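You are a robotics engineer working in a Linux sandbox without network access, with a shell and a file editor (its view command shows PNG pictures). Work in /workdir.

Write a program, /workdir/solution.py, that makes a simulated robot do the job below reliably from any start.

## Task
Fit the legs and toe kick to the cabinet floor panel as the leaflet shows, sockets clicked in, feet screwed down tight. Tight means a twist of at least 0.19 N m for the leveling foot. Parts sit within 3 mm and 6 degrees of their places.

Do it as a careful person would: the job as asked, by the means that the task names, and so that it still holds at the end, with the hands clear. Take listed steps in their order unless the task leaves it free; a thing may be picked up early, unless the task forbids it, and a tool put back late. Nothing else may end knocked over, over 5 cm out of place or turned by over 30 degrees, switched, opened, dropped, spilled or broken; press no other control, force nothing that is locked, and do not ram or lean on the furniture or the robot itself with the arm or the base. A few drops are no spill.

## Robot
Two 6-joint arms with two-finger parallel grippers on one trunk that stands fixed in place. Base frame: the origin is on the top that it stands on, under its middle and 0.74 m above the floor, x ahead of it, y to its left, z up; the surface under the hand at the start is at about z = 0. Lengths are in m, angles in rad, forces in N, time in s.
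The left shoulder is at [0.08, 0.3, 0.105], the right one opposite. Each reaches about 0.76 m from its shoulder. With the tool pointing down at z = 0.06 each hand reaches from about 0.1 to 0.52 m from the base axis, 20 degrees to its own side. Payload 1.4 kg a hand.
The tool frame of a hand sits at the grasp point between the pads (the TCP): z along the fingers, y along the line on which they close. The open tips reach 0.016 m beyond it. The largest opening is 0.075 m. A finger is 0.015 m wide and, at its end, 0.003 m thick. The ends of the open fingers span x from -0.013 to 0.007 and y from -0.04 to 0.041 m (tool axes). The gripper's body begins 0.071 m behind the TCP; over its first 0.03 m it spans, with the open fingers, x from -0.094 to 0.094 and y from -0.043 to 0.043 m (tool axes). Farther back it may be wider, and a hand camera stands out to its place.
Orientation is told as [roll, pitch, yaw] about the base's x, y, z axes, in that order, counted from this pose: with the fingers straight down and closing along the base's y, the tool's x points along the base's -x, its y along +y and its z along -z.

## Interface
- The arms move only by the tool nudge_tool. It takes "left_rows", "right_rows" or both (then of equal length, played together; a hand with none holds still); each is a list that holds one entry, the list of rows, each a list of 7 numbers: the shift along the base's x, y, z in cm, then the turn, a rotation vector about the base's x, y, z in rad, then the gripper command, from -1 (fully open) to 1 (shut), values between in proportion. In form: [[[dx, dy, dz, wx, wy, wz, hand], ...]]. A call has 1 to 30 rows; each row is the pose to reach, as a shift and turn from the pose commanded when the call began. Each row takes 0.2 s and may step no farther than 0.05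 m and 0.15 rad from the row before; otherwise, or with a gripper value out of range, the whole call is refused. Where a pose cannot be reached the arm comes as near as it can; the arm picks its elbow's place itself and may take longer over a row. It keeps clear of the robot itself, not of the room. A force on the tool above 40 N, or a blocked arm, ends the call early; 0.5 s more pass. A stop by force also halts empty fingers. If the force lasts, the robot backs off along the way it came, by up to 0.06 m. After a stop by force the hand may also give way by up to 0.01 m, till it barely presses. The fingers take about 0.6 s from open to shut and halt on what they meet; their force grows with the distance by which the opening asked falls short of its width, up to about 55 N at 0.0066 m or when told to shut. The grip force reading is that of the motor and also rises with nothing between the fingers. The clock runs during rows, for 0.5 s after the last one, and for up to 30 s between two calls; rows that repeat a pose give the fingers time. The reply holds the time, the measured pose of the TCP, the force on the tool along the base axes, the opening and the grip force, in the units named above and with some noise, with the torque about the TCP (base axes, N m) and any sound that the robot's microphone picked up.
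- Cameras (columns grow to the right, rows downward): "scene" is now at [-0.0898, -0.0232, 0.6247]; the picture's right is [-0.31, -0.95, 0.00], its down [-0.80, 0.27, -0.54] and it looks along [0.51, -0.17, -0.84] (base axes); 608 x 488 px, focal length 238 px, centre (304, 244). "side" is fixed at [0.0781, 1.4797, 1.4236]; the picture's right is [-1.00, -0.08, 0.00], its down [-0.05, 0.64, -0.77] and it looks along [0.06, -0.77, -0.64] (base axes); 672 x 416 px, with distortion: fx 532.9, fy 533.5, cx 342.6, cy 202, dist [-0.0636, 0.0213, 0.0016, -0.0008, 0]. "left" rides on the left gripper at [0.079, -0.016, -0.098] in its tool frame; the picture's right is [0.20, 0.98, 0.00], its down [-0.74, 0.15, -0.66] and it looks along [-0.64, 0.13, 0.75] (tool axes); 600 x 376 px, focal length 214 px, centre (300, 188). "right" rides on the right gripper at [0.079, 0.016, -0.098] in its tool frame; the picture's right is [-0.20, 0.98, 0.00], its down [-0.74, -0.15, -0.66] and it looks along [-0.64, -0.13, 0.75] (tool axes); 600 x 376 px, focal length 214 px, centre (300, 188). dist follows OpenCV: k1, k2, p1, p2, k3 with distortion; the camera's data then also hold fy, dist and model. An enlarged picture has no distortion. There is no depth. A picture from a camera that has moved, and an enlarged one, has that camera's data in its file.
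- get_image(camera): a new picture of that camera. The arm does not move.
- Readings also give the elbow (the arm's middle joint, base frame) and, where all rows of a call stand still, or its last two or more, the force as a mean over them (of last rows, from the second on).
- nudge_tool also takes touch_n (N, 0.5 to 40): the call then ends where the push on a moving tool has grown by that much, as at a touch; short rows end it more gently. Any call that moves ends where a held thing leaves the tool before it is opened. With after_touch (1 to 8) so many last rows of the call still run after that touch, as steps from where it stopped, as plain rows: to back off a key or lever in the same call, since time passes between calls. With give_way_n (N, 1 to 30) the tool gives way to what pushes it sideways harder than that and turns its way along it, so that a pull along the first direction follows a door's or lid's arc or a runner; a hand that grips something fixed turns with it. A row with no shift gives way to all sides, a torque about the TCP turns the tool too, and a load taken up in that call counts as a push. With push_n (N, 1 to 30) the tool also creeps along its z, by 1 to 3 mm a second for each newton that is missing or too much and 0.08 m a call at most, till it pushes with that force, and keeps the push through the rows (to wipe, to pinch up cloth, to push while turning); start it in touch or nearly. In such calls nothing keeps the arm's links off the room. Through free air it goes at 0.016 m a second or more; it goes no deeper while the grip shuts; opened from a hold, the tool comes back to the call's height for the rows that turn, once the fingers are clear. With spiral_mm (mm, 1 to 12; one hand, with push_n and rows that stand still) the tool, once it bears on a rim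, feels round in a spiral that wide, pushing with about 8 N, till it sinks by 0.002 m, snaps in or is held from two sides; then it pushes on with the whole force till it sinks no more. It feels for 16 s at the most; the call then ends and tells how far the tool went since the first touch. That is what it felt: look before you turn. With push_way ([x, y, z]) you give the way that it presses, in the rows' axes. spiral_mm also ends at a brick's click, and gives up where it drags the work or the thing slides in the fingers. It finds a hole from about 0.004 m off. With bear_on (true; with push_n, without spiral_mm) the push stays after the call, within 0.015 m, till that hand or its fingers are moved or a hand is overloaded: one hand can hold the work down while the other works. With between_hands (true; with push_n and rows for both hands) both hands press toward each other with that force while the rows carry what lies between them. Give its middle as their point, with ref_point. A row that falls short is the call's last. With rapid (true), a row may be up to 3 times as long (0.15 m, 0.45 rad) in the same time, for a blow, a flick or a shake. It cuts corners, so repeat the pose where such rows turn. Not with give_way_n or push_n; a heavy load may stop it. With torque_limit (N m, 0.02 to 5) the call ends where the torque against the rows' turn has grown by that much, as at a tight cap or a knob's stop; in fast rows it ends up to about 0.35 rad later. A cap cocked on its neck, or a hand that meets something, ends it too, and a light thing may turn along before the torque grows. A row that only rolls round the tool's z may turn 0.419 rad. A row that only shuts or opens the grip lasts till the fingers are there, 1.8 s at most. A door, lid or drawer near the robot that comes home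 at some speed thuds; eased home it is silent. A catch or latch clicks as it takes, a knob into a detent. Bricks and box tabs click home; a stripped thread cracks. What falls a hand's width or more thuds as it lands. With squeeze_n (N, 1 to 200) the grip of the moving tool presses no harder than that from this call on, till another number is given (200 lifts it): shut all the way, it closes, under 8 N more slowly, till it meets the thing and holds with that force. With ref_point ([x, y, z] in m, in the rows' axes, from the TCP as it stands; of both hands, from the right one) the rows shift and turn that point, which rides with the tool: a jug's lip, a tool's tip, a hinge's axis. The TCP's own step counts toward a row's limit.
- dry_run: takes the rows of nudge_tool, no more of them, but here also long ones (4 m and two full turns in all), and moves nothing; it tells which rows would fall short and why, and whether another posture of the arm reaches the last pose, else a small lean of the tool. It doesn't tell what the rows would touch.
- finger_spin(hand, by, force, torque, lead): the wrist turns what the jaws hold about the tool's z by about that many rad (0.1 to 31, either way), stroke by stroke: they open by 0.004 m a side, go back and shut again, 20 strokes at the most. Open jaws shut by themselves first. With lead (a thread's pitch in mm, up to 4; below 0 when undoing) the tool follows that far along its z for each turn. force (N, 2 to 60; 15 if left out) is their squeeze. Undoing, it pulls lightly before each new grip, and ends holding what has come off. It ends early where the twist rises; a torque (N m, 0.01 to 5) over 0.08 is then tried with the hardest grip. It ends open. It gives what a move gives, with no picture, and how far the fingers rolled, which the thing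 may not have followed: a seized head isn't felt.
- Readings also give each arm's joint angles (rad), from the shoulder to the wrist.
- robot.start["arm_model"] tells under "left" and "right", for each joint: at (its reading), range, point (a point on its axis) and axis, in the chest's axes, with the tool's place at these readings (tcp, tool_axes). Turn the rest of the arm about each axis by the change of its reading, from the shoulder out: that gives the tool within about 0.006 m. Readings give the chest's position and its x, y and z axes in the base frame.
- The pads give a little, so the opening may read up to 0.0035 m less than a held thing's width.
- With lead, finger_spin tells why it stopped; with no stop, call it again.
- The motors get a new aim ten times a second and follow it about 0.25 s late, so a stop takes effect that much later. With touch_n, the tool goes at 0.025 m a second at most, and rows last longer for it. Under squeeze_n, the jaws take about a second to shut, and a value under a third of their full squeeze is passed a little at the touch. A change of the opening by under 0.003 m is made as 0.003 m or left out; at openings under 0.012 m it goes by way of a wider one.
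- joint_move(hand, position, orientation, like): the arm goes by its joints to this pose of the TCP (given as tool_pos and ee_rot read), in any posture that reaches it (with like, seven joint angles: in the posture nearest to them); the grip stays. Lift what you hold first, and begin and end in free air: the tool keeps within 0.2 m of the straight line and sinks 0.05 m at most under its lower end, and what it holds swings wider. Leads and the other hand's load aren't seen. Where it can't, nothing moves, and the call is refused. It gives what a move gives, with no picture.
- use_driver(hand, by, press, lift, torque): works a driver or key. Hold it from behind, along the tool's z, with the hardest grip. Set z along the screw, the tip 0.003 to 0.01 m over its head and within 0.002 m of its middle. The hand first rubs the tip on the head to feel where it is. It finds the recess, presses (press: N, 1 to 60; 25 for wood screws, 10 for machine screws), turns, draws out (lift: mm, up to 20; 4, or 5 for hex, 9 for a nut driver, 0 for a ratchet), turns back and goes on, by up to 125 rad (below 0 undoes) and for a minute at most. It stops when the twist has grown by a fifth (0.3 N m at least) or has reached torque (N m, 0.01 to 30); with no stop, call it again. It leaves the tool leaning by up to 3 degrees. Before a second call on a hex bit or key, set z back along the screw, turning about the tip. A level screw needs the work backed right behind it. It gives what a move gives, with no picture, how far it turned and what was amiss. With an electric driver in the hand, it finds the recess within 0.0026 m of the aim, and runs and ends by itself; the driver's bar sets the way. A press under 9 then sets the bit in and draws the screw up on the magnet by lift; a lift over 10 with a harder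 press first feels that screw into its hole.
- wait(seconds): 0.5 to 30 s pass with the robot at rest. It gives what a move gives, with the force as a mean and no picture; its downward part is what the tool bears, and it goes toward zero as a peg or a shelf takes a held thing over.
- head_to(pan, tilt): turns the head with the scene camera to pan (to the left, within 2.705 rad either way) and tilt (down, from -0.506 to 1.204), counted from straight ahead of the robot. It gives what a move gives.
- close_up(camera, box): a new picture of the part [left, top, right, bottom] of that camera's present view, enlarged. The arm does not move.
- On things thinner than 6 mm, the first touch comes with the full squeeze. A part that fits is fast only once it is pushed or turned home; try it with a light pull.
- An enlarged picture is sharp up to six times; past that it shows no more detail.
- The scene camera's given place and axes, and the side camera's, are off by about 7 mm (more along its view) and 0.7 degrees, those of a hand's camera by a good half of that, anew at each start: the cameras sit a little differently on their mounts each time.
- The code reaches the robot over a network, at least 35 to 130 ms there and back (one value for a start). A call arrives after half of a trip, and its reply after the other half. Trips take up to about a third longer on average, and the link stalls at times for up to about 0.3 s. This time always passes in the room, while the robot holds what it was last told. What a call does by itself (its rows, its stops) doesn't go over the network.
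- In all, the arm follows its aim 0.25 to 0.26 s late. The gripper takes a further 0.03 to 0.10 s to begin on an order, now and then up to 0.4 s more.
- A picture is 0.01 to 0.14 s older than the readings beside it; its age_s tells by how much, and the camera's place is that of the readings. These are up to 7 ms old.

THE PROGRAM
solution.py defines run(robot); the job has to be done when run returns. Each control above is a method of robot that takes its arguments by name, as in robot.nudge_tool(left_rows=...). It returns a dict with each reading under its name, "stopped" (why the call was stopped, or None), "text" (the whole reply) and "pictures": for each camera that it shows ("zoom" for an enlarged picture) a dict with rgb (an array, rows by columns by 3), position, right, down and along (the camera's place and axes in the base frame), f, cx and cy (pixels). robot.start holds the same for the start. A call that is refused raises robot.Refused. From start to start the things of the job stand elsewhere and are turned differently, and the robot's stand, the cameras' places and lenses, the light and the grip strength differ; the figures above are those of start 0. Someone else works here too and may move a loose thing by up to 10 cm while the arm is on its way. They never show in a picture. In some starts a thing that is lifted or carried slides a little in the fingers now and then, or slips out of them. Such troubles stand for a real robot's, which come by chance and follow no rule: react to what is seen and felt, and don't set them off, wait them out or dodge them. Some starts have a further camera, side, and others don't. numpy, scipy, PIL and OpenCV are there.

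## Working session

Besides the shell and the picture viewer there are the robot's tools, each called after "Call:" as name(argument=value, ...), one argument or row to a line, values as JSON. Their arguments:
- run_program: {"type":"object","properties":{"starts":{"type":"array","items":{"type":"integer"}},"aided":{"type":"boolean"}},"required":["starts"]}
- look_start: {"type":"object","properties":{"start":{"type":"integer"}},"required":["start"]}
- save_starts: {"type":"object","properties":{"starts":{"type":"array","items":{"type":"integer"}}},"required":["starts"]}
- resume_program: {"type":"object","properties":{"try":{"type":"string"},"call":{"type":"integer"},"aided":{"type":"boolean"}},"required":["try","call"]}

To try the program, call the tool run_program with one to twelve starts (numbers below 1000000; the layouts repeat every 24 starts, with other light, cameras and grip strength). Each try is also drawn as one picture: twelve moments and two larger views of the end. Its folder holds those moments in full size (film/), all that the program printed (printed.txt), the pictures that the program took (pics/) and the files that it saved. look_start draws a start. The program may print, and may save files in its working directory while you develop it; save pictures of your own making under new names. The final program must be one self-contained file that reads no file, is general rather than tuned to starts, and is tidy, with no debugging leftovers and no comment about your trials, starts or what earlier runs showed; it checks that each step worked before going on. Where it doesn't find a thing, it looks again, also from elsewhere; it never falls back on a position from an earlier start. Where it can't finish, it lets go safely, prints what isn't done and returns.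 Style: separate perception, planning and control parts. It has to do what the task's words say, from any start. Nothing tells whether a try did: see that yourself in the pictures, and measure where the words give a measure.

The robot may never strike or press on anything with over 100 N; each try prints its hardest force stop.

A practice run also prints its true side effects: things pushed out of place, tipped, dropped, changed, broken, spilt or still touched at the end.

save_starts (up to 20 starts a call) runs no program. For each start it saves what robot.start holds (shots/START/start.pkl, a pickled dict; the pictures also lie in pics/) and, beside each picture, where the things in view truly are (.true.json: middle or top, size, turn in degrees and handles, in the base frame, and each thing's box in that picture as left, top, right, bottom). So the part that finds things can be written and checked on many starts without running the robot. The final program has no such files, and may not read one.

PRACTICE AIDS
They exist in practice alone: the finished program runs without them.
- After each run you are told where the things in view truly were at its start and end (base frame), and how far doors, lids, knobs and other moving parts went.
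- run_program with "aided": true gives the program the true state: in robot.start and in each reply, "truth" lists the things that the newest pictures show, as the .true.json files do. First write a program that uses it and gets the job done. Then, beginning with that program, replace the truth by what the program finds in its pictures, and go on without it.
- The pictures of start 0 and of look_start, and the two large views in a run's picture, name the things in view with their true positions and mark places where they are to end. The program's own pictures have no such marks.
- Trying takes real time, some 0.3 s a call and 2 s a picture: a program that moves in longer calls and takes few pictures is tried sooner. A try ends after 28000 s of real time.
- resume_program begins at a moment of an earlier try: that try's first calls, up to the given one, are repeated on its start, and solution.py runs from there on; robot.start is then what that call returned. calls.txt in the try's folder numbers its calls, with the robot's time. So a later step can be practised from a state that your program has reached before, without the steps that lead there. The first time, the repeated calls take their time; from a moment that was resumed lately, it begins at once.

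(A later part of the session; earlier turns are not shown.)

```bash
cd /workdir && cat src/65_grips.py && cat dev/edge.py
```

```text
# ======================================================================================
# Planning: grips and hand-overs
# ======================================================================================

GRIP_STEP = 10 * DEG
LEANS = np.arange(-40, 41, 10) * DEG
FACE_ON = LEANS > 15 * DEG  # with these the hand's camera looks along the axis of the part


def jaw_opening(kind):
    return min(MAX_OPENING, kind.width + (0.016 if kind is CLIP else 0.024))


def grips_on(kind):
    """Tool poses in the part's frame, by turn about its axis and by lean, and what each costs in itself."""
    turns = np.array([-90, 90]) * DEG if kind is BOARD else np.arange(0, 2 * np.pi - 1e-6, GRIP_STEP)
    leaning = pose(rot(np.outer(LEANS, Y)) @ TOOL_DOWN) @ shift(*-PAD)
    grips = shift(z=kind.grip_height) @ spin(turns)[:, None] @ leaning
    spheres = hand_spheres(kind.width + 0.004)
    gaps = (kind.shape.distance(apply(grips, spheres[:, :3])) - spheres[:, 3]).min(axis=-1)
    if kind is CLIP:
        spheres = np.vstack([hand_spheres(opening) for opening in np.linspace(kind.width, jaw_opening(kind), 4)])
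        slot = Shape(kind.shape.solids[1:])
        gaps = np.minimum(gaps, (slot.distance(apply(grips, spheres[:, :3])) - spheres[:, 3]).min(axis=-1) - 5 * MM)
    return grips, np.where(gaps > 0, (LEANS / (25 * DEG)) ** 2, np.inf)


GRIPS = {kind: grips_on(kind) for kind in KINDS if kind.width}


def pose_costs(space, tools, rise, committed=False):
    """How awkward it is to come straight down to each of these tool poses; infinite if it can't be done.

    A hand that is committed to its grip may use the reserve that was planned in.  After setbacks it is left more
    and more to the robot to say how near to its own body a hand may come.
    """
    least_slack, least_gap = (0.02, -4 * MM) if committed else (0.06, 1 * MM)
    flat = tools.reshape(-1, 4, 4)
    postures = space.arm.postures(raised(flat, np.array([[0], [0.5], [1]]) * rise))
    slack = space.arm.chain.slack(postures).min(axis=0)
    refused = remoteness(postures[0], space.refusals)
    costs, reached = np.full(len(flat), np.inf), (slack > least_slack) & (refused > 0.08)
    if reached.any():
        gaps = space.clearances(postures[:, reached].reshape(-1, 6)).reshape(3, reached.sum(), -1).min(axis=0)
        cramped = np.sum(np.maximum(0, 1 - gaps / 0.02) ** 2, axis=1)
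        strained = np.maximum(0, 1 - slack[reached] / 0.45) ** 2 + np.maximum(0, 1 - refused[reached] / 0.4)
        effort = remoteness(postures[2, reached], space.arm.angles)
        gaps[:, -1] += space.daring
        costs[reached] = np.where(gaps.min(axis=1) > least_gap, 4 * cramped + 3 * strained + 0.5 * effort, np.inf)
    return costs.reshape(tools.shape[:-2])


def is_hidden(space, tools, point):
    """For each tool pose, whether something stands between the hand's camera and the point."""
    eyes = (tools @ space.arm.mount.value)[..., None, :3, 3]
    line = (point + np.linspace(0.1, 0.8, 12)[:, None] * (eyes - point)).reshape(-1, 12, 3)
    gaps = [space.gap(shape, frame, line, np.zeros(12)) for shape, frame in space.bodies]
    return (np.min(gaps, axis=0) < 4 * MM).reshape(tools.shape[:-2])


def grip_costs(scene, hand, thing, frame, any_turn=False):
    """The cost of each grip on a part at this pose; with any_turn, at the best of the poses that look the same."""
    kind, (grips, _) = thing.kind, GRIPS[thing.kind]
    space = Space(scene, hand, jaw_opening(kind), but=[thing], alone=True)
    costs = pose_costs(space, frame @ grips, kind.rise) + scene.random.uniform(0, scene.whim, grips.shape[:2])
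    costs += ((frame @ grips)[..., 2, 1] / (10 * DEG)) ** 2  # jaws that aren't level may graze it on the way down
    if any_turn:
        costs += 8 * kind.flat * FACE_ON
        stride = int(round(kind.period / (2 * np.pi) * len(grips)))
        costs = np.min([np.roll(costs, k, axis=0) for k in range(0, len(grips), stride)], axis=0)
        return costs if thing.spin_known or kind is CLIP else (costs + np.minimum(costs, 20).mean(axis=0)) / 2
    return costs + 2.5 * is_hidden(space, raised(frame @ grips, kind.rise), apply(frame, kind.shape.middle)[0])


class Carry:
    """One hand takes a part with this grip and brings it to the goal: its seat if final, else a stop on the way."""

    def __init__(self, hand, thing, grip, goal, cost, final):
        self.hand, self.thing, self.grip, self.goal, self.cost, self.final = hand, thing, grip, goal, cost, final
        self.tools = [goal @ grip] if thing.held else [thing.frame @ grip, goal @ grip]
        self.pushes = [0] * (len(self.tools) - 1) + [thing.kind.forces[0] if final else 0]


def cheapest(plans):
    return min((plan for plan in plans if plan and np.isfinite(plan.cost)), key=lambda plan: plan.cost, default=None)


def best_grip(kind, costs):
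    grips, own = GRIPS[kind]
    return grips.reshape(-1, 4, 4)[np.argmin(costs + own)], np.min(costs + own)


def plan_arrival(scene, hand, thing, grip, goals, final, cost=0.0):
    """The carry to the handiest of these goals, with any turn that leaves the part looking the same."""
    goals = np.reshape(goals, (-1, 1, 4, 4)) @ spin(np.arange(0, 2 * np.pi - 1e-6, thing.kind.period))
    space = Space(scene, hand, jaw_opening(thing.kind), but=[thing], alone=True)
    costs = pose_costs(space, goals @ grip, thing.kind.rise, committed=thing.held)
    if np.isfinite(costs).any():
        return Carry(hand, thing, grip, goals.reshape(-1, 4, 4)[costs.argmin()], cost, final)
    return None


def plan_carry(scene, hand, thing, goal, final=True):
    if thing.held:
        return plan_arrival(scene, hand, thing, inverse(thing.pose.value), goal, final)
    costs = grip_costs(scene, hand, thing, thing.frame)
    if np.isfinite(costs).any():
        grip, cost = best_grip(thing.kind, costs + grip_costs(scene, hand, thing, goal, any_turn=True))
        return cheapest([plan_arrival(scene, hand, thing, grip, goal, final, cost)])
    return None


def free_spots(scene, thing, hands):
    """Places on the table or the panel where a part can stand clear of all else, the handiest first."""
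    spots = np.array(list(itertools.product(np.arange(0.1, 0.5, 0.02), np.arange(-0.5, 0.5, 0.02), [0.0])))
    on_panel = apply(inverse(scene.panel.frame), spots)
    over = np.all(abs(on_panel[:, :2]) < (0.12 - 0.03, 0.19 - 0.03), axis=1)
    over &= length(on_panel[:, None, :2] - HOLES).min(axis=1) > 0.055
    spots[over, 2] = PANEL_TOP
    bodies = scene.bodies(but=[thing]) + [(MAST, pose())] + [(ARM_BASE, arm.base.value) for arm in scene.arms.values()]
    room = np.min([np.where(over & (shape is PANEL.shape), 1.0, shape.distance(apply(inverse(frame), spots + 0.01 * Z)))
                   for shape, frame in bodies], axis=0)
    room *= over | scene.is_table(spots)
    reach = np.max([length(spots[:, :2] - scene.arms[hand].chain.base) for hand in hands], axis=0)
    order = np.argsort(np.maximum(reach, 0.3) - np.minimum(room, 0.09))
    return apart([shift(*spot) for spot in spots[order][room[order] > 0.055][:150]], 0.035)


def plan_hand_over(scene, thing, goal):
    """A carry to a stop from which a hand, most often the other one, can take the part on to the goal."""
    own = GRIPS[thing.kind][1]
    takes = {hand: grip_costs(scene, hand, thing, thing.frame) for hand in HANDS}
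    gives = {hand: grip_costs(scene, hand, thing, goal, any_turn=True) + own for hand in HANDS}
    options = []
    for first, second in itertools.product(HANDS, HANDS):
        if np.isinf(takes[first]).all() or np.isinf(gives[second]).all():
            continue
        for spot in free_spots(scene, thing, (first, second))[:4]:
            puts, retakes = (grip_costs(scene, hand, thing, spot) for hand in (first, second))
            for k in range(len(own)):
                onward = (np.roll(retakes, -k, axis=0) + gives[second]).min()
                stop = spot @ spin(2 * np.pi * k / len(own))
                grip, cost = best_grip(thing.kind, takes[first] + np.roll(puts, -k, axis=0))
                both = 3 + max(cost, onward) + 0.3 * min(cost, onward)
                options.append(Carry(first, thing, grip, stop, both, final=False))
    return cheapest(options)


class Drag:
    """Shut fingers come down to this pose at a clip, and go along the run; the clip goes this share of the way."""

    OPENING = 0.012

    def __init__(self, hand, thing, tool, run, cost, share=1.0):
        self.hand, self.thing, self.run, self.cost, self.share = hand, thing, run, cost, share
        self.seen_at, self.tools, self.pushes = thing.frame[:3, 3], [tool, shift(*run) @ tool], [0, 0]


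def best_stroke(scene, hand, clip, point, run):
    """The tool's pose with which shut fingertips best come down to the point and go along the run, and its cost."""
    tips = pose(rot(np.outer(LEANS[abs(LEANS) < 25 * DEG], Y)) @ TOOL_DOWN) @ shift(z=-FINGER_TIP)
    tools = (shift(*point) @ spin(np.arange(0, 360, 20) * DEG)[:, None] @ tips).reshape(-1, 4, 4)
    costs = 3 * (1 - abs(tools[:, 2, 2])) / 0.06 + scene.random.uniform(0, scene.whim, len(tools))
    for at, touched in ((0 * run, [] if clip.on_edge else [clip]), (run, [clip])):
        costs += pose_costs(Space(scene, hand, Drag.OPENING, but=touched, alone=True), shift(*at) @ tools, CLIP.rise)
    return tools[costs.argmin()], costs.min()


def plan_slide(scene, clip):
    """A drag that reaches into a clip's ring and slides it to where it has more room."""
    skin, others, options = apply(clip.frame, clip.shape.skin()), scene.bodies(but=[clip]), []
    for hand, run in itertools.product(HANDS, ring(0.045, 0, 12)):
        swept = skin + np.linspace(0, 1, 5)[:, None, None] * run
        gaps = np.array([shape.distance(apply(inverse(frame), swept)).min(axis=1) for shape, frame in others])
        if np.all(gaps > np.minimum(gaps[:, :1], 0.01 / (1 + scene.whim)) - 1 * MM):
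            tool, cost = best_stroke(scene, hand, clip, apply(clip.frame, RING_HEIGHT / 2 * Z)[0], run)
            options.append(Drag(hand, clip, tool, run, cost + 10 * np.sum(np.maximum(0, 1 - gaps[:, -1] / 0.06) ** 2)))
    return cheapest(options)


def plan_tipping(scene, clip):
    """A drag that tips a clip from its edge onto its underside.  It rises, so that the pads' friction helps."""
    point, run = apply(clip.frame, (RING_HEIGHT + 0.018) * Z)[0] + 2 * MM * Z, 0.021 * Z - 0.042 * clip.frame[:3, 2]
    strokes = {hand: best_stroke(scene, hand, clip, point, run) for hand in HANDS}
    return cheapest(Drag(hand, clip, tool, run, cost, RING_RADIUS / 0.042) for hand, (tool, cost) in strokes.items())


def is_hemmed_in(scene, thing):
    """Whether a part is too awkward to take as it lies.  Each drag that didn't help makes do with more."""
    costs = [best_grip(thing.kind, grip_costs(scene, hand, thing, thing.frame))[1] for hand in HANDS]
    return thing.on_edge or min(costs) > (7 if lean(thing.frame) < 10 * DEG else 4) + scene.whim + scene.drags ** 2


def plan_fitting(scene, things, goal):
    """The best first carry, or drag, for bringing one of these parts to the goal."""
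    if scene.drags < 8 and all(thing.kind is CLIP and is_hemmed_in(scene, thing) for thing in things):
        drag = cheapest((plan_tipping if thing.on_edge else plan_slide)(scene, thing) for thing in things)
        if drag:
            return drag
    direct = cheapest(plan_carry(scene, hand, thing, goal) for hand in HANDS for thing in things)
    if direct and direct.cost < 11:
        return direct
    nearest = sorted(things, key=lambda thing: length(thing.frame[:3, 3] - goal[:3, 3]))
    hand_overs = filter(None, (plan_hand_over(scene, thing, goal) for thing in nearest if thing.kind is not BOARD))
    return cheapest([direct, next(hand_overs, None)])


def standing(frame, floor):
    return shift(*frame[:2, 3], floor) @ spin(heading(frame))


def plan_putting_down(scene, hand, thing):
    """A carry that takes a held part, gripped as it is, to a free spot; or the board back to its stands."""
    if thing.kind is BOARD:
        stops = [standing(frame, FIXTURE_FLOOR) for shape, frame in scene.empty_stands if shape is STANDS[BOARD]]
    else:
        turns = spin(np.arange(0, thing.kind.period, 20 * DEG))
        stops = [spot @ turns for spot in free_spots(scene, thing, [hand])[:12]]
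    return plan_arrival(scene, hand, thing, inverse(thing.pose.value), stops, final=False)


class Strokes:
    """A hand screws a foot down by turning through these grips, again and again."""

    def __init__(self, hand, foot, grips, cost):
        self.hand, self.grip, self.sweep, self.cost = hand, grips[0], (len(grips) - 1) * GRIP_STEP, cost
        self.tools, self.pushes = foot @ grips[[0, len(grips) // 2, -1]], [0, 0, 0]


def plan_strokes(scene, foot):
    grips, own = GRIPS[FOOT]
    frame, options = foot.frame @ shift(z=-THREAD_LENGTH), []
    for hand in HANDS:
        space = Space(scene, hand, MAX_OPENING, but=[foot], alone=True)
        costs = pose_costs(space, frame @ grips, THREAD_LENGTH + 0.02) + own
        for first, leaning in np.argwhere(np.isfinite(costs)):
            turns = (first - np.arange(len(grips))) % len(grips)
            turns = turns[:np.isinf(costs[turns, leaning]).argmax()]
            for count in range(4, len(turns) + 1):
                cost = np.sum(0.3 * costs[turns[:count], leaning] / count) + 60 / count
                options.append(Strokes(hand, frame, grips[turns[:count], leaning], cost))
    return cheapest(options)

def run(robot):
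    robot=Logged(robot); job=Job(robot)
    job.persist(job.calibrate,4); job.persist(job.take_stock,4); rounds(job,robot)
def rounds(job,robot):
    sc=job.scene
    rnd=np.random.default_rng(int(1e4*abs(robot.start['left_tool_pos'][0]+robot.start['right_ee_rot'][1]))); good=0
    def stand_on_edge():
        grips,own=GRIPS[CLIP]; opts=[]
        for thing in sc.loose(CLIP):
            if thing.on_edge: continue
            for hand in HANDS:
                costs=grip_costs(sc,hand,thing,thing.frame)+own
                space=Space(sc,hand,0.075,but=[thing],alone=True)
                spots=free_spots(sc,thing,[hand])[:14]
                for i,j in np.argwhere(np.isfinite(costs)):
                    g=grips[i,j]
                    if abs(LEANS[j])>0.5 and 0.35<abs(g[0,1])<0.9:
                        axis=g[:3,1]; R=min((pose(rot(s*82*DEG*axis)) for s in (-1,1)),key=lambda R:(R@g)[2,2])
                        low=apply(R,CLIP.shape.skin())[:,2].min()
                        goals=np.array(spots)[:,None]@spin(np.arange(0,360,30)*DEG)@shift(z=0.002-low)@R
                        c=pose_costs(space,goals@g,0.045); c=c+rnd.uniform(0,6,c.shape)
                        if np.isfinite(c).any(): opts.append((c.min()+0.3*costs[i,j],hand,thing,g,goals.reshape(-1,4,4)[c.argmin()]))
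        if not opts: raise Setback('no way to stand it on edge')
        _,hand,thing,g,goal=min(opts,key=lambda o:o[0]); arm=job.arms[hand]
        note('PLAN',len(opts),hand,goal[:3,3])
        carry=Carry(hand,thing,g,goal,0,False); plain=job.vetted
        Job.vetted,keep=(lambda s,*a: carry),Job.vetted
        try: job.grasp(carry)
        finally: Job.vetted=keep
        arm.rise(0.05)
        g=inverse(thing.pose.value)
        arm.travel(arm.postures(raised(goal@g,0.045))); arm.descend(raised(goal@g,0.003),0.04)
        arm.send(np.array([arm.aim]*5),-1.0); 
        arm.load=job.carry=None; thing.dropped_at=arm.model.frame[:2,3]; thing.forget()
        arm.rise(0.06); arm.look(); note('DROP',goal[:3,3],true_near(CLIP,goal[:3,3])); DEVS.at=goal[:3,3]
    def right_it():
        job.survey(lambda: not sc.blank(CLIP),14)
        if sc.blank(CLIP): raise Setback('not found')
        for _ in range(4):
            things=[t for t in sc.loose(CLIP) if t.on_edge]
            if not things: return
            plan=job.vetted(CLIP,plan_fitting,things,sc.panel.frame@job.seats[4].on_panel)
            note('TIP',plan.hand,plan.thing.frame[:3,3],plan.run,plan.cost); job.drag(plan); note('AFTER',true_near(CLIP,DEVS.at))
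        raise Setback('still on edge')
    for k in range(4):
        if not job.persist(stand_on_edge,4): break
        ok=job.persist(right_it,5); t=true_near(CLIP,DEVS.at); print('round',k,ok,t and t['tilt'])
        if not ok: break
```

```bash
cd /workdir && cat src/80_job.py
```

```text
# ======================================================================================
# The job
# ======================================================================================

FAILED_RECKONING = (ArithmeticError, LookupError, TypeError, ValueError, cv2.error)


class Seat:
    """Where a part belongs: on the panel at this offset, or at this offset from the part in another seat.

    It slides in by the depth, of which the lead-in is tried without feeling.
    """

    def __init__(self, kind, offset, depth, under=None, lead_in=7 * MM, clicks=False):
        self.kind, self.offset, self.depth, self.under, self.lead_in = kind, offset, depth, under, lead_in
        self.clicks, self.part, self.unchecked_by, self.done = clicks, None, None, False
        self.guided = X if kind is BOARD else X + Y

    @property
    def on_panel(self):
        return self.offset if self.under is None else self.under.part.pose.value @ self.offset

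    def miss(self, thing):
        """By what step a part on the panel is off this place, and the turn with which it comes nearest to it."""
        turns = spin(np.arange(0, 2 * np.pi - 1e-6, self.kind.period))
        return min(zip(difference(thing.pose.value, self.on_panel @ turns), turns), key=lambda pair: abs(pair[0][5]))

    def holds(self, off):
        """Whether a part that is off its place by this step counts as fitted.  The board's weight tips it outward."""
        if self.kind is BOARD:
            return np.all(abs(off) < np.r_[np.array([4, 1.4, 6]) * MM, np.array([2, 6, 1.5]) * DEG])
        turned_away = self.kind is CLIP and abs(off[5]) > 3.5 * DEG
        return self.clicks or length(off[:3]) < 2.5 * MM and length(off[3:5]) < 4 * DEG and not turned_away


def leaflet_seats():
    """The seats in the leaflet's order."""
    thread_top = POST_SHOULDER + THREAD_LENGTH
    sockets = [Seat(SOCKET, shift(*hole, PANEL_TOP - SOCKET_SPIGOT), SOCKET_SPIGOT, lead_in=2.5 * MM, clicks=True)
               for hole in HOLES]
    clips = [Seat(CLIP, shift(*hole, FLANGE_TOP), BARREL, lead_in=2.5 * MM) for hole in HOLES[:2]]
    posts = [Seat(POST, shift(z=SOCKET_FLANGE_TOP), BARREL, socket) for socket in sockets]
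    board = Seat(BOARD, shift(HOLES[0][0] + CLIP_SLOT, 0, FLANGE_TOP + CLIP_FLOOR), CLIP_HEIGHT - CLIP_FLOOR)
    feet = [Seat(FOOT, shift(z=thread_top), POST_HEIGHT - thread_top, post) for post in posts]
    return sockets + clips + posts + [board] + feet


class Job:
    def __init__(self, robot):
        self.robot, self.scene, self.seats = robot, Scene(robot.start), leaflet_seats()
        self.arms = {hand: Arm(robot, self.scene, hand) for hand in HANDS}
        self.carry, self.unsearched = None, np.ones(len(CELLS))
        for hand in HANDS:
            view = View(self.scene, hand, robot.start["pictures"][hand])
            view.calibrate_mount()
            view.balance_colours()
        self.picture = view.picture

    # ---- finding things

    def observe(self, arm, subject=None):
        """Takes a wide picture, refits what is known and looks for the rest.  Returns what was seen."""
        scene, view = self.scene, arm.look()
        seen = view.track_all(subject)
        for thing in seen:
            if thing is scene.panel and 2 <= thing.misses < 5:
                thing.loosen(9 * thing.leeway())
                arm.model.doubt(0.3)
            elif thing.misses >= 2 and not thing.fitted and not thing.held:
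                note("FORGET", thing.kind.name, thing.frame[:3, 3])  #DEV
                thing.forget()
        seat = next((seat for seat in self.seats if seat.part is None), None)
        if seat and not self.carry:
            view.find_in_seat(seat.kind, seat.on_panel)
        if scene.missing():
            self.unsearched[view.find_missing()] *= 0.2
        return seen

    def go_to_viewpoint(self, options):
        """Takes a hand to the best of these viewpoints that it can get to, and returns its arm."""
        for _, hand, posture in sorted(options, key=lambda option: -option[0])[:6]:
            arm = self.arms[hand]
            self.scene.viewpoints[hand] = self.scene.viewpoints[hand][-5:] + [posture]
            with contextlib.suppress(Setback):
                if not self.scene.board.held:
                    self.make_way(arm)
                arm.travel(posture, extra=[(UNSEEN, pose())], opening=None if arm.load else MAX_OPENING)
                return arm
            arm.get_clear()
        raise Setback("no hand gets to a viewpoint")

    def look_over(self, wanted):
        """Observes with the hand that can see the most of the cells that it is wanted for."""
        options = [viewpoints_on_cells(self.scene, hand, self.picture, cells) for hand, cells in wanted.items()]
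        return self.observe(self.go_to_viewpoint(itertools.chain(*options)))

    def look_at_end(self, arm, board):
        """Refits the board from where the hand is, and then by its nearer end.  Returns whether that was seen."""
        seen = self.observe(arm, board)
        marks = [shown for thing, shown in seen.items() if thing.kind in (PANEL, POST)]
        if False in marks and True not in marks:
            arm.model.doubt(0.5)
            seen = self.observe(arm, board)
        if not board.known or board.held and not (seen[board] or arm.look().track(board, leeway=2.5)):
            return False
        ends = apply(board.frame @ spin(ENDS), BOARD_END.corners)
        nearer = ends[length(ends[:, 0] - arm.model.camera().frame[:3, 3]).argmin()]
        view = arm.look(zoom_on=nearer)
        view.track_all(board)
        return view.find_end(board)

    def look_at_ends(self, board):
        """Only its ends tell where the board is along its length.  Returns whether it was seen."""
        board.loosen_lengthwise(4 * MM)
        seen = []
        for end in board.frame @ spin(np.tile(ENDS, 2)):
            options = [option for hand in HANDS for option in viewpoints_on_end(self.scene, hand, self.picture, end)]
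            if options and board.known and sum(seen) < 2:
                seen.append(self.look_at_end(self.go_to_viewpoint(options), board))
        return board.known and any(seen)

    def survey(self, enough, tries):
        """Looks over the table from ever new viewpoints till enough() is known."""
        reach = {hand: length(CELLS[:, :2] - self.scene.arms[hand].chain.base) for hand in HANDS}
        shared = np.all([distance < 0.55 for distance in reach.values()], axis=0)
        ahead = np.clip(0.3 + CELLS[:, 0] / 0.15, 0.1, 1) * np.clip((0.75 - abs(CELLS[:, 1])) / 0.3, 0, 1)
        self.unsearched[:] = 1.0
        for _ in range(tries):
            if enough():
                return
            wanted = ahead * (1.0 + shared) * self.unsearched * self.scene.likely_cells()
            while self.scene.glimpses:
                thing, frame = self.scene.glimpses.popitem()
                wanted += 8.0 * (not thing.known) * (abs(thing.shape.distance(apply(inverse(frame), CELLS))) < 0.05)
            self.look_over({hand: wanted * (reach[hand] < 0.6) for hand in HANDS})
            note_scene(self.scene)  #DEV

    def calibrate(self):
        """Finds the panel and has each hand look at it from several sides, which tells the errors of both arms."""
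        panel, untaught = self.scene.panel, self.scene.estimate.save()
        self.survey(lambda: panel.known, 12)
        seen = []
        for hand in 3 * HANDS:
            if panel.known:
                on_panel = PANEL.shape.distance(apply(inverse(panel.frame), CELLS)) < 0.02
                seen.append(self.look_over({hand: 1.0 * on_panel}).get(panel))
        note("calibrated", seen)  #DEV
        self.scene.calibrated = seen.count(True) >= 4 and seen.count(False) <= 1
        if not self.scene.calibrated:
            panel.forget()
            self.scene.estimate.restore(untaught)
            raise Setback("the panel can't be found")
        self.scene.site = shift(*panel.frame[:2, 3])

    def take_stock(self):
        """Finds everything before a hand goes low, since what isn't known can't be kept clear of."""
        self.survey(lambda: not self.scene.missing(), 14)
        if self.scene.missing():
            raise Setback(f"the {self.scene.missing()[0].kind.name} can't be found")

    def inspect(self, arm, thing, closely=True):
        """Looks at the part under the hand, and returns whether it may be there.

        For a board on the panel, that is the better guide.
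        """
        if thing.kind is BOARD and thing.parent is self.scene.panel:
            self.observe(arm)
            return True
        seen = self.observe(arm, thing).get(thing, False)
        if thing.known and (closely or seen is False):
            view = arm.look(zoom_on=apply(thing.frame, thing.kind.shape.corners))
            seen = view.track(thing) or seen
            if seen and thing.kind in (SOCKET, CLIP):
                view.find_spin(thing)
        if seen is False and not thing.fitted:
            thing.forget()
            raise Setback(f"the {thing.kind.name} is not where it was")
        return seen is not False

    def look_at_load(self, arm):
        """Refits the held part, which may have slid in the fingers, and what lies below it."""
        thing = arm.load
        thing.loosen(0.12 ** 2 * thing.leeway())
        if thing.kind is BOARD:
            thing.loosen(variances(1.5 * MM, 0, 2 * MM, 0, 1.5 * DEG, 0))
        aside = thing.kind is BOARD and self.look_at_end(self.other(arm), thing)
        note("   aside", aside, 1e3 * thing.pose.value[:3, 3], 1e3 * (inverse(self.scene.panel.frame) @ thing.frame @ shift(z=0.038))[:3, 3] - (98.8, 0, 63), true_board()) if thing.kind is BOARD else 0  #DEV
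        wide = self.observe(arm, thing)
        corners = apply(thing.frame, thing.shape.corners)
        view = arm.look(zoom_on=np.vstack([corners, corners - 0.03 * Z]))
        if (view.track_all(thing)[thing] or aside or wide[thing]) is False and not view.track(thing, leeway=2.5):
            raise Setback(f"the {thing.kind.name} doesn't sit in the fingers as it did")
        if not thing.spin_known:
            view.find_spin(thing)
        if not thing.spin_known:
            raise Setback(f"the picture doesn't tell how the {thing.kind.name} is turned")
        if wide.get(self.scene.panel) is False:
            raise Setback("the panel is not where it was")

    # ---- carrying

    def park(self, arm):
        side = np.sign(arm.chain.base[1])
        posture = arm.model.postures(tool_over(arm.model, side * 50 * DEG, 0.2, 0.2, 20 * DEG))
        if length(arm.model.angles - posture) > 0.1:
            arm.travel(posture, extra=[(UNSEEN, pose())])

    def other(self, arm):
        return next(other for other in self.arms.values() if other is not arm)

    def make_way(self, arm):
        self.park(self.other(arm))

    def stand_by(self, arm):
        """The hand that holds the board sees it edge-on, so this one goes to where it sees it from the side."""
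        ends = self.scene.board.frame @ spin(ENDS)
        with contextlib.suppress(Setback):
            self.go_to_viewpoint(option for end in ends
                                 for option in viewpoints_on_end(self.scene, arm.hand, self.picture, end))

    def vetted(self, kind, planner, *arguments):
        """Plans anew till the robot agrees that it can get to the plan's poses."""
        for _ in range(25):
            plan = planner(self.scene, *arguments)
            if plan is None:
                break
            arm = self.arms[plan.hand]
            if all(arm.can_reach(tool, kind.rise, push) for tool, push in zip(plan.tools, plan.pushes)):
                return plan
        raise DeadEnd(f"no hand can do this with the {kind.name}")

    def grasp(self, carry):
        arm, thing, kind = self.arms[carry.hand], carry.thing, carry.thing.kind
        if kind is BOARD and not self.look_at_ends(thing):
            thing.forget()
            raise Setback(f"the {kind.name} is not where it was")
        self.make_way(arm)
        arm.travel(arm.postures(raised(thing.frame @ carry.grip, kind.rise)), opening=jaw_opening(kind))
        self.inspect(arm, thing)
        if kind is CLIP and not thing.spin_known:
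            raise Setback(f"the picture doesn't tell how the {kind.name} is turned")
        carry = self.vetted(kind, plan_carry, carry.hand, thing, carry.goal, carry.final)
        hover = raised(thing.frame @ carry.grip, kind.rise)
        if length(difference(hover, arm.model.frame) * np.repeat([1, 0.05], 3)) > 0.012:
            arm.travel(arm.postures(hover))
        arm.descend(raised(thing.frame @ carry.grip, 0.5 * kind.rise), 0.5 * kind.rise)
        self.inspect(arm, thing, closely=False)
        for _ in range(3):
            miss = arm.descend(thing.frame @ carry.grip, 0.5 * kind.rise)
            note("pick miss", 1e3 * miss, 1e3 * arm.trail)  #DEV
            if length(miss[:2]) < 2 * MM and abs(miss[2]) < 2.2 * MM or miss[2] > 0.01:
                break
        if length(miss[:3]) > 5 * MM:
            raise Setback(f"the fingers don't get round the {kind.name}")
        arm.set_grip(1.0)
        note("gripped", arm.model.opening, kind.width)  #DEV
        if not arm.holds(kind):
            thing.loosen(thing.leeway())
            raise Setback(f"the fingers missed the {kind.name}")
        if thing.in_stand:
            self.scene.empty_stands.append((STANDS[kind], thing.frame))
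        thing.put(arm.model, centred(inverse(arm.model.frame) @ thing.frame, kind), np.zeros((6, 6)))
        thing.loosen(0.35 ** 2 * thing.leeway() + variances([0.4 * MM] * 3, [0.8 * DEG] * 3))
        arm.load, self.carry, thing.dropped_at, self.scene.drags = thing, carry, None, 0
        return arm

    def bring_over(self, arm, goal):
        """Brings the held part over the pose that goal() gives.  Returns the turn with which it is to go there."""
        thing = arm.load
        self.make_way(arm)
        if not thing.spin_known:
            self.look_at_load(arm)
        carry = self.vetted(thing.kind, plan_carry, arm.hand, thing, goal())
        turn = inverse(goal()) @ carry.goal
        arm.travel(arm.postures(raised(carry.goal, thing.kind.rise) @ carry.grip))
        if thing.kind is BOARD:
            self.stand_by(self.other(arm))
        self.look_at_load(arm)
        return turn

    def let_go(self, arm, parent, frame, spread):
        thing = arm.load
        arm.load = self.carry = None
        thing.put(parent, frame, spread)
        arm.set_grip(grip_command(jaw_opening(thing.kind)))
        arm.rise(thing.kind.rise + 3 * MM)

    def set_down(self, arm, stop):
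        thing = arm.load
        turn = self.bring_over(arm, lambda: stop)
        depth = STAND_DEPTH if thing.kind is BOARD else 0.0
        for _ in range(3 if depth else 1):
            arm.descend(raised(stop @ turn, depth + 8 * MM) @ inverse(thing.pose.value))
        arm.descend(raised(stop @ turn, -3 * MM) @ inverse(thing.pose.value), depth + 0.02, free=False)
        if depth and thing.frame[2, 3] - stop[2, 3] > depth / 2:
            raise Setback(f"the {thing.kind.name} doesn't go into its stands")
        self.let_go(arm, None, standing(thing.frame, stop[2, 3]), lying(1.5 * MM, 2 * DEG))

    def drag(self, plan):
        arm, clip = self.arms[plan.hand], plan.thing
        self.make_way(arm)
        arm.set_grip(grip_command(plan.OPENING))
        arm.travel(arm.postures(raised(plan.tools[0], CLIP.rise)))
        self.inspect(arm, clip)
        if clip.on_edge and not clip.spin_known:
            raise Setback("the picture doesn't tell which side of the clip is its top")
        if clip.on_edge and clip.frame[:3, 2] @ plan.run > 0:  # from close by it faces the other way
            return
        tool = shift(*clip.frame[:3, 3] - plan.seen_at) @ plan.tools[0]
        arm.descend(raised(tool, 0.02))
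        arm.descend(tool)
        arm.move(shift(*1.25 * plan.run) @ tool, pace=0.005)
        slid = shift(*plan.share * plan.run) @ clip.frame
        clip.put(None, standing(slid, self.scene.floor(slid[:3, 3] * (1, 1, 0), CLIP)), lying(6 * MM, 2 * DEG))
        clip.spin_known = False
        self.scene.drags += 1
        arm.move(shift(*plan.run) @ tool)
        arm.rise(CLIP.rise)
        self.inspect(arm, clip)

    # ---- assembling

    def fetch(self, seat):
        """Gets a part for the seat into a hand that can bring it there."""
        scene = self.scene
        for _ in range(6):
            if self.carry and self.carry.final:
                return
            if self.carry:
                self.set_down(self.arms[self.carry.hand], self.carry.goal)
            self.survey(lambda: scene.panel.known and scene.loose(seat.kind), 14)
            if not (scene.panel.known and scene.loose(seat.kind)):
                raise Setback(f"the {seat.kind.name if scene.panel.known else 'panel'} can't be found")
            goal = scene.panel.frame @ seat.on_panel
            in_the_way = [thing for thing in scene.loose(seat.kind) if length(thing.frame[:2, 3] - goal[:2, 3]) < 0.045]
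            try:
                carry = self.vetted(seat.kind, plan_fitting, in_the_way or scene.loose(seat.kind), goal)
            except DeadEnd:
                for thing in scene.loose(seat.kind):
                    thing.forget()
                raise
            if isinstance(carry, Drag):
                note("DRAG", carry.hand, carry.thing.frame[:3, 3], carry.run, carry.cost, rotvec(carry.tools[0][:3, :3] @ TOOL_DOWN) / DEG)  #DEV
                self.drag(carry)
                continue
            note("CARRY", carry.hand, seat.kind.name, carry.thing.frame[:3, 3], carry.goal[:3, 3], carry.final, carry.cost, rotvec(carry.grip[:3, :3] @ TOOL_DOWN) / DEG)  #DEV
            self.grasp(carry).rise(seat.kind.rise + 3 * MM)
        raise Setback(f"the {seat.kind.name} gets no nearer to its place")

    def fit(self, seat):
        panel = self.scene.panel
        self.fetch(seat)
        arm = self.arms[self.carry.hand]
        self.survey(lambda: panel.known, 14)
        turn = self.bring_over(arm, lambda: panel.frame @ seat.on_panel)
        Joint(arm, seat, turn, lambda: self.look_at_load(arm)).make()
        self.leave_in(seat, arm, turn)

    def stands_in_clips(self, seat):
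        board = self.scene.board
        on_panel = seat.kind is BOARD and board.known and board.parent is self.scene.panel
        return on_panel and seat.holds(seat.miss(board)[0] * (1, 0, 1, 1, 1, 1))

    def shift_along(self, seat):
        """Moves a board that stands in its clips along them, by as much as it was seen to be off."""
        board = self.scene.board
        _, turn = seat.miss(board)
        note("SHIFT")  #DEV
        arm = self.grasp(self.vetted(BOARD, plan_fitting, [board], self.scene.panel.frame @ seat.on_panel))
        Joint(arm, seat, turn).line_up()
        self.leave_in(seat, arm, turn)

    def leave_in(self, seat, arm, turn):
        thing, panel = arm.load, self.scene.panel
        place, thing.fitted, seat.part, seat.unchecked_by = seat.on_panel @ turn, True, thing, arm
        if thing.kind is BOARD:
            tipped = nudged(place, np.r_[-1 * MM * Z, 3 * DEG * Y])
            self.let_go(arm, panel, tipped, variances(0.7 * MM, 0, 0.7 * MM, 0.2 * DEG, 1.5 * DEG, 0.2 * DEG))
        else:
            self.let_go(arm, panel, place, variances([0.5 * MM] * 3, [0.5 * DEG] * 2, 2 * DEG))

    def check(self, seat):
        """Looks whether a part that was let go sits in its place."""
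        arm, thing = seat.unchecked_by, seat.part
        if thing.kind is BOARD:
            seen = self.look_at_ends(thing)
        else:
            seen = self.inspect(arm, thing, closely=thing.kind is CLIP) or seat.clicks
        off, _ = seat.miss(thing)
        note("FITTED", thing.kind.name, 1e3 * off, true_board() if thing.kind is BOARD else "")  #DEV
        seat.unchecked_by = None
        if not (seen and seat.holds(off)):
            thing.fitted, seat.part = False, None
            raise Setback(f"the {thing.kind.name} doesn't sit in its place")

    def screw_down(self, seat):
        foot = seat.part
        foot.pose.value = shift(*foot.pose.value[:3, 3])
        strokes = self.vetted(FOOT, plan_strokes, foot)
        arm = self.arms[strokes.hand]
        thread = Thread(arm, foot, strokes)
        self.make_way(arm)
        arm.travel(arm.postures(raised(thread.tools(0.0), 0.02)), opening=thread.GAP)
        self.inspect(arm, foot, closely=False)
        arm.move(thread.tools(0.0))
        thread.tighten()
        arm.rise(0.022)

    def recover(self, put_down):
        """After a setback: gets each hand clear, and looks for a part that it no longer holds."""
        dropped = []
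        for arm in self.arms.values():
            if arm.load and not arm.holds(arm.load.kind):
                note("LOST", arm.load.kind.name, arm.model.opening)  #DEV
                dropped.append(arm.load)
                arm.load.dropped_at = arm.model.frame[:2, 3]
                arm.load.forget()
                arm.load = self.carry = None
            if not arm.load and arm.grip > 0.9:
                arm.set_grip(grip_command(arm.model.opening + 0.02))
            arm.trail = USUAL_TRAIL
            arm.get_clear()
            if arm.load and put_down:
                self.carry = self.vetted(arm.load.kind, plan_putting_down, arm.hand, arm.load)
        self.survey(lambda: all(self.scene.blank(thing.kind) is None for thing in dropped), 6)

    def persist(self, step, attempts=10):
        """Tries a step till it works, ever more ready to try it another way.  Returns whether it did."""
        stuck = False
        for attempt in range(attempts):
            try:
                if attempt:
                    self.recover(put_down=stuck or attempt % 3 == 0)
                self.scene.whim = 0.5 * attempt
                checkpoint(self)  #DEV
                step()
                return True
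            except (Setback, self.robot.Refused, *FAILED_RECKONING) as setback:
                note("SETBACK", setback, "" if isinstance(setback, Setback) else __import__("traceback").format_exc())  #DEV
                print(f"Setback: {str(setback)[:90]}")
                stuck = isinstance(setback, DeadEnd) and not stuck
        return False

    def complete(self, seat):
        if seat.part is None and self.stands_in_clips(seat):
            self.shift_along(seat)
        if seat.part is None:
            self.fit(seat)
        if seat.unchecked_by:
            self.check(seat)
        if seat.kind is FOOT:
            self.screw_down(seat)
        seat.done = True

    def assemble(self):
        if not self.persist(self.calibrate, 4):
            return
        self.persist(self.take_stock, 4)
        for seat in self.seats:
            if not self.persist(lambda: self.complete(seat)):
                return

    def withdraw(self):
        """Puts down what a hand still holds, and takes both hands away."""
        self.recover(put_down=True)
        if self.carry and not self.carry.final:
            self.set_down(self.arms[self.carry.hand], self.carry.goal)
        for arm in self.arms.values():
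            self.park(arm)


def centred(frame, kind):
    """The pose in the tool's frame that a part takes when the closing pads square and centre it."""
    if kind is BOARD:
        normal = frame[:3, 0] * np.sign(frame[1, 0])
        turn = np.cross(normal, Y)
    else:
        turn = np.cross(frame[:3, 2], frame[:3, 2] * (1, 0, 1))
    held_at = apply(frame, kind.grip_height * Z)[0] * (1, 0, 1)
    return pose(rot(turn) @ frame[:3, :3], held_at) @ shift(z=-kind.grip_height)


def run(robot):
    robot = Logged(robot)  #DEV
    job = Job(robot)
    job.assemble()
    job.persist(job.withdraw, 4)
    undone = [seat.kind.name for seat in job.seats if not seat.done]
    print("Not fitted: " + ", ".join(undone) if undone else "All parts are fitted and the feet are tight.")
```

```bash
cd /workdir && ls runs | grep '^083' && for s in 1091 1043; do echo "== $s"; grep -nE 'PLAN|DROP|TIP|top|AFTER|round|SETBACK|FOUND +clip|FOUND.*clip' runs/083_start$s/out.txt | cut -c1-260 | head -70; done
```

```text
083_start1011
083_start1043
083_start1055
083_start1091
== 1091
143:[36 104s]     FOUND kick board clip q 0.75 n 111 s 1.2 d 0.32 [346 348   0] True err [ 3.8 -1.9 -0.1] yaw 5.0 tilt 0/0.0
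148:[36 104s]     FOUND kick board clip q 0.65 n 112 s 2.9 d 0.40 [383 470   1] True err [ 7.2 -5.   1. ] yaw -3.0 tilt 0/0.1
162:[39 112s] PLAN 6 left [0.22 0.02 0.07]
186:[55 154s] DROP [0.22 0.02 0.07] {'name': 'kick board clip', 'centre': [0.241, 0.053, 0.04], 'size': [0.049, 0.076, 0.03], 'yaw': -13.0, 'tilt': 90, 'foot_top_z': [0.01, 0.07]}
207:[58 162s]     FOUND kick board clip q 0.67 n 76 s 0.6 d 0.35 [257  54  42] True err [ 22.3 -19.1   0.1] yaw 77.5 tilt 90/90.0
208:[58 162s] top [0.51 0.58 0.64 0.51]
210:[58 163s] TIP left [0.26 0.05 0.04] [0.02 0.04 0.02] 4.823128194584086
218:[62 170s] top [0.41 0.58 0.8  0.47]
219:[62 170s] AFTER {'name': 'kick board clip', 'centre': [0.241, 0.053, 0.04], 'size': [0.049, 0.076, 0.03], 'yaw': -13.0, 'tilt': 90, 'foot_top_z': [0.01, 0.07]}
220:[62 170s] TIP left [0.25 0.03 0.04] [-0.01 -0.04  0.02] 3.9637784080423457
226:[66 177s] top [0.78 0.41 0.47 0.56]
235:[73 190s] SETBACK the kick board clip is not where it was 
255:[75 197s]     FOUND kick board clip q 0.64 n 105 s 0.9 d 0.32 [249  26  42] True err [ 0.1 -2.   0. ] yaw 87.2 tilt 90/90.0
256:[75 197s] top [0.71 0.62 0.5  0.55]
258:[75 197s] TIP left [0.25 0.03 0.04] [-0.02 -0.04  0.02] 4.070597693326391
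264:[79 207s] top [0.77 0.44 0.44 0.56]
275:[86 220s] AFTER {'name': 'kick board clip', 'centre': [0.224, 0.009, 0.033], 'size': [0.049, 0.076, 0.03], 'yaw': 52.0, 'tilt': 0, 'foot_top_z': [0.018, 0.048]}
277:[86 221s] PLAN 9 left [0.3  0.08 0.07]
297:[101 260s] DROP [0.3  0.08 0.07] {'name': 'kick board clip', 'centre': [0.303, 0.116, 0.04], 'size': [0.049, 0.076, 0.03], 'yaw': 9.0, 'tilt': 90, 'foot_top_z': [0.01, 0.07]}
327:[105 282s]     FOUND kick board clip q 0.54 n 74 s 3.7 d 0.34 [318 123  43] True err [29.8 -7.6  0.2] yaw 84.4 tilt 90/90.0
328:[105 283s] top [0.5  0.48 0.68 0.45]
330:[105 283s] TIP left [0.32 0.1  0.04] [ 0.01 -0.04  0.02] 4.256175443213126
336:[109 293s] top [0.78 0.36 0.44 0.52]
346:[116 308s] SETBACK the kick board clip is not where it was 
379:[122 336s]     FOUND kick board clip q 0.59 n 48 s 1.0 d 0.44 [341 107  25] True err [ 20.8  10.2 -17.8] yaw -89.5 tilt 90/89.9
380:[122 336s] top [0.36 0.35 0.41 0.38]
382:[122 336s] TIP left [0.34 0.11 0.02] [-0.   -0.04  0.02] 5.408916981457734
390:[128 348s] SETBACK the kick board clip is not where it was 
423:[137 378s]     FOUND kick board clip q 0.49 n 58 s 1.8 d 0.41 [330 120  25] True err [ 11.5  25.2 -17.7] yaw 83.7 tilt 90/89.9
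424:[137 378s] top [0.46 0.23 0.28 0.36]
426:[137 378s] TIP left [0.33 0.12 0.02] [-0.01 -0.04  0.02] 5.202079654274424
434:[143 391s] SETBACK the kick board clip is not where it was 
454:[148 404s]     FOUND kick board clip q 0.64 n 59 s 0.8 d 0.37 [324 116  25] True err [  3.3  19.2 -17.7] yaw -88.2 tilt 90/90.0
455:[148 404s] top [0.56 0.65 0.58 0.49]
457:[148 404s] TIP left [0.32 0.12 0.02] [-0.   -0.04  0.02] 5.9906576956678625
465:[154 416s] SETBACK the kick board clip is not where it was 
486:[159 428s]     FOUND kick board clip q 0.56 n 73 s 3.8 d 0.35 [321  93  42] True err [-0.2 -3.4  0.1] yaw -89.1 tilt 90/90.0
487:[159 428s] top [0.58 0.37 0.42 0.42]
489:[159 428s] TIP left [0.32 0.09 0.04] [-0.   -0.04  0.02] 5.116520515431725
497:[165 441s] top [0.79 0.37 0.44 0.58]
507:[172 454s] SETBACK the kick board clip is not where it was 
== 1043
152:[35 109s]     FOUND kick board clip q 0.76 n 112 s 0.2 d 0.32 [355 345   0] True err [13.1 -5.1 -0.1] yaw 5.0 tilt 0/0.0
156:[35 109s]     FOUND kick board clip q 0.72 n 111 s 1.7 d 0.38 [393 469  -1] True err [16.9 -6.  -0.6] yaw -3.1 tilt 0/0.5
171:[37 116s] PLAN 6 left [0.26 0.02 0.07]
191:[51 151s] DROP [0.26 0.02 0.07] {'name': 'kick board clip', 'centre': [0.275, 0.052, 0.04], 'size': [0.049, 0.076, 0.03], 'yaw': -20.0, 'tilt': 90, 'foot_top_z': [0.01, 0.07]}
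210:[53 159s]     FOUND kick board clip q 0.59 n 110 s 1.4 d 0.34 [288  28  42] True err [ 5.6 -5.3  0. ] yaw 88.3 tilt 90/90.0
211:[53 159s] top [0.66 0.38 0.33 0.53]
213:[53 159s] TIP left [0.29 0.03 0.04] [-0.02 -0.04  0.02] 4.185028812311198
219:[57 167s] top [0.77 0.37 0.43 0.55]
228:[64 180s] SETBACK the kick board clip is not where it was 
248:[68 192s]     FOUND kick board clip q 0.64 n 72 s 0.5 d 0.36 [287  25  42] True err [ 5.3 -4.8  0. ] yaw 87.3 tilt 90/90.0
249:[68 192s] top [0.58 0.35 0.34 0.43]
251:[68 192s] TIP right [0.29 0.03 0.04] [-0.02 -0.04  0.02] 4.59504798567232
257:[72 199s] top [0.78 0.48 0.5  0.54]
268:[79 212s] AFTER {'name': 'kick board clip', 'centre': [0.256, 0.012, 0.033], 'size': [0.049, 0.076, 0.03], 'yaw': 51.0, 'tilt': 0, 'foot_top_z': [0.018, 0.048]}
270:[79 213s] PLAN 2 left [0.36 0.1  0.07]
290:[95 256s] DROP [0.36 0.1  0.07] {'name': 'kick board clip', 'centre': [0.359, 0.138, 0.04], 'size': [0.049, 0.076, 0.03], 'yaw': 11.0, 'tilt': 90, 'foot_top_z': [0.01, 0.07]}
478:[137 392s]     FOUND kick board clip q 0.63 n 68 s 0.5 d 0.45 [410 126  25] True err [ 33.7  -0.4 -17.8] yaw -87.7 tilt 90/90.0
479:[137 392s] top [0.5  0.45 0.46 0.36]
481:[137 393s] TIP left [0.41 0.13 0.02] [ 0.01 -0.04  0.02] 6.408787606853985
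487:[141 400s] SETBACK the kick board clip is not where it was 
525:[150 423s]     FOUND kick board clip q 0.52 n 70 s 2.5 d 0.45 [401 153  25] True err [ 59.1   2.7 -17.8] yaw -89.5 tilt 90/90.0
526:[150 423s] top [0.32 0.43 0.44 0.38]
528:[150 423s] TIP left [0.4  0.15 0.02] [-0.01  0.04  0.02] 7.199067927977188
539:[156 437s] SETBACK the kick board clip is not where it was 
586:[163 456s]     FOUND kick board clip q 0.60 n 70 s 1.3 d 0.41 [415 108  25] True err [ 40.2 -17.3 -17.8] yaw 86.4 tilt 90/90.0
587:[163 456s] top [0.61 0.4  0.44 0.49]
589:[163 456s] TIP left [0.41 0.11 0.02] [ 0.01 -0.04  0.02] 6.860353216226076
595:[167 465s] SETBACK the kick board clip is not where it was 
630:[173 486s]     FOUND kick board clip q 0.53 n 69 s 1.1 d 0.39 [399 152  25] True err [ 56.5   1.9 -17.8] yaw -89.5 tilt 90/90.0
631:[173 486s] top [0.28 0.41 0.54 0.35]
633:[173 486s] TIP left [0.4  0.13 0.02] [ 0.01 -0.04  0.02] 6.937323810351307
641:[179 497s] SETBACK the kick board clip is not where it was 
659:[183 509s]     FOUND kick board clip q 0.54 n 77 s 0.3 d 0.35 [271  -5  18] True err [ 29.1 -17.2   0. ] yaw 39.0 tilt 0/0.0
663:[183 509s] SETBACK no way to stand it on edge 
665:[183 510s] SETBACK no way to stand it on edge 
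667:[183 510s] SETBACK no way to stand it on edge 
669:[183 510s] SETBACK no way to stand it on edge 
```

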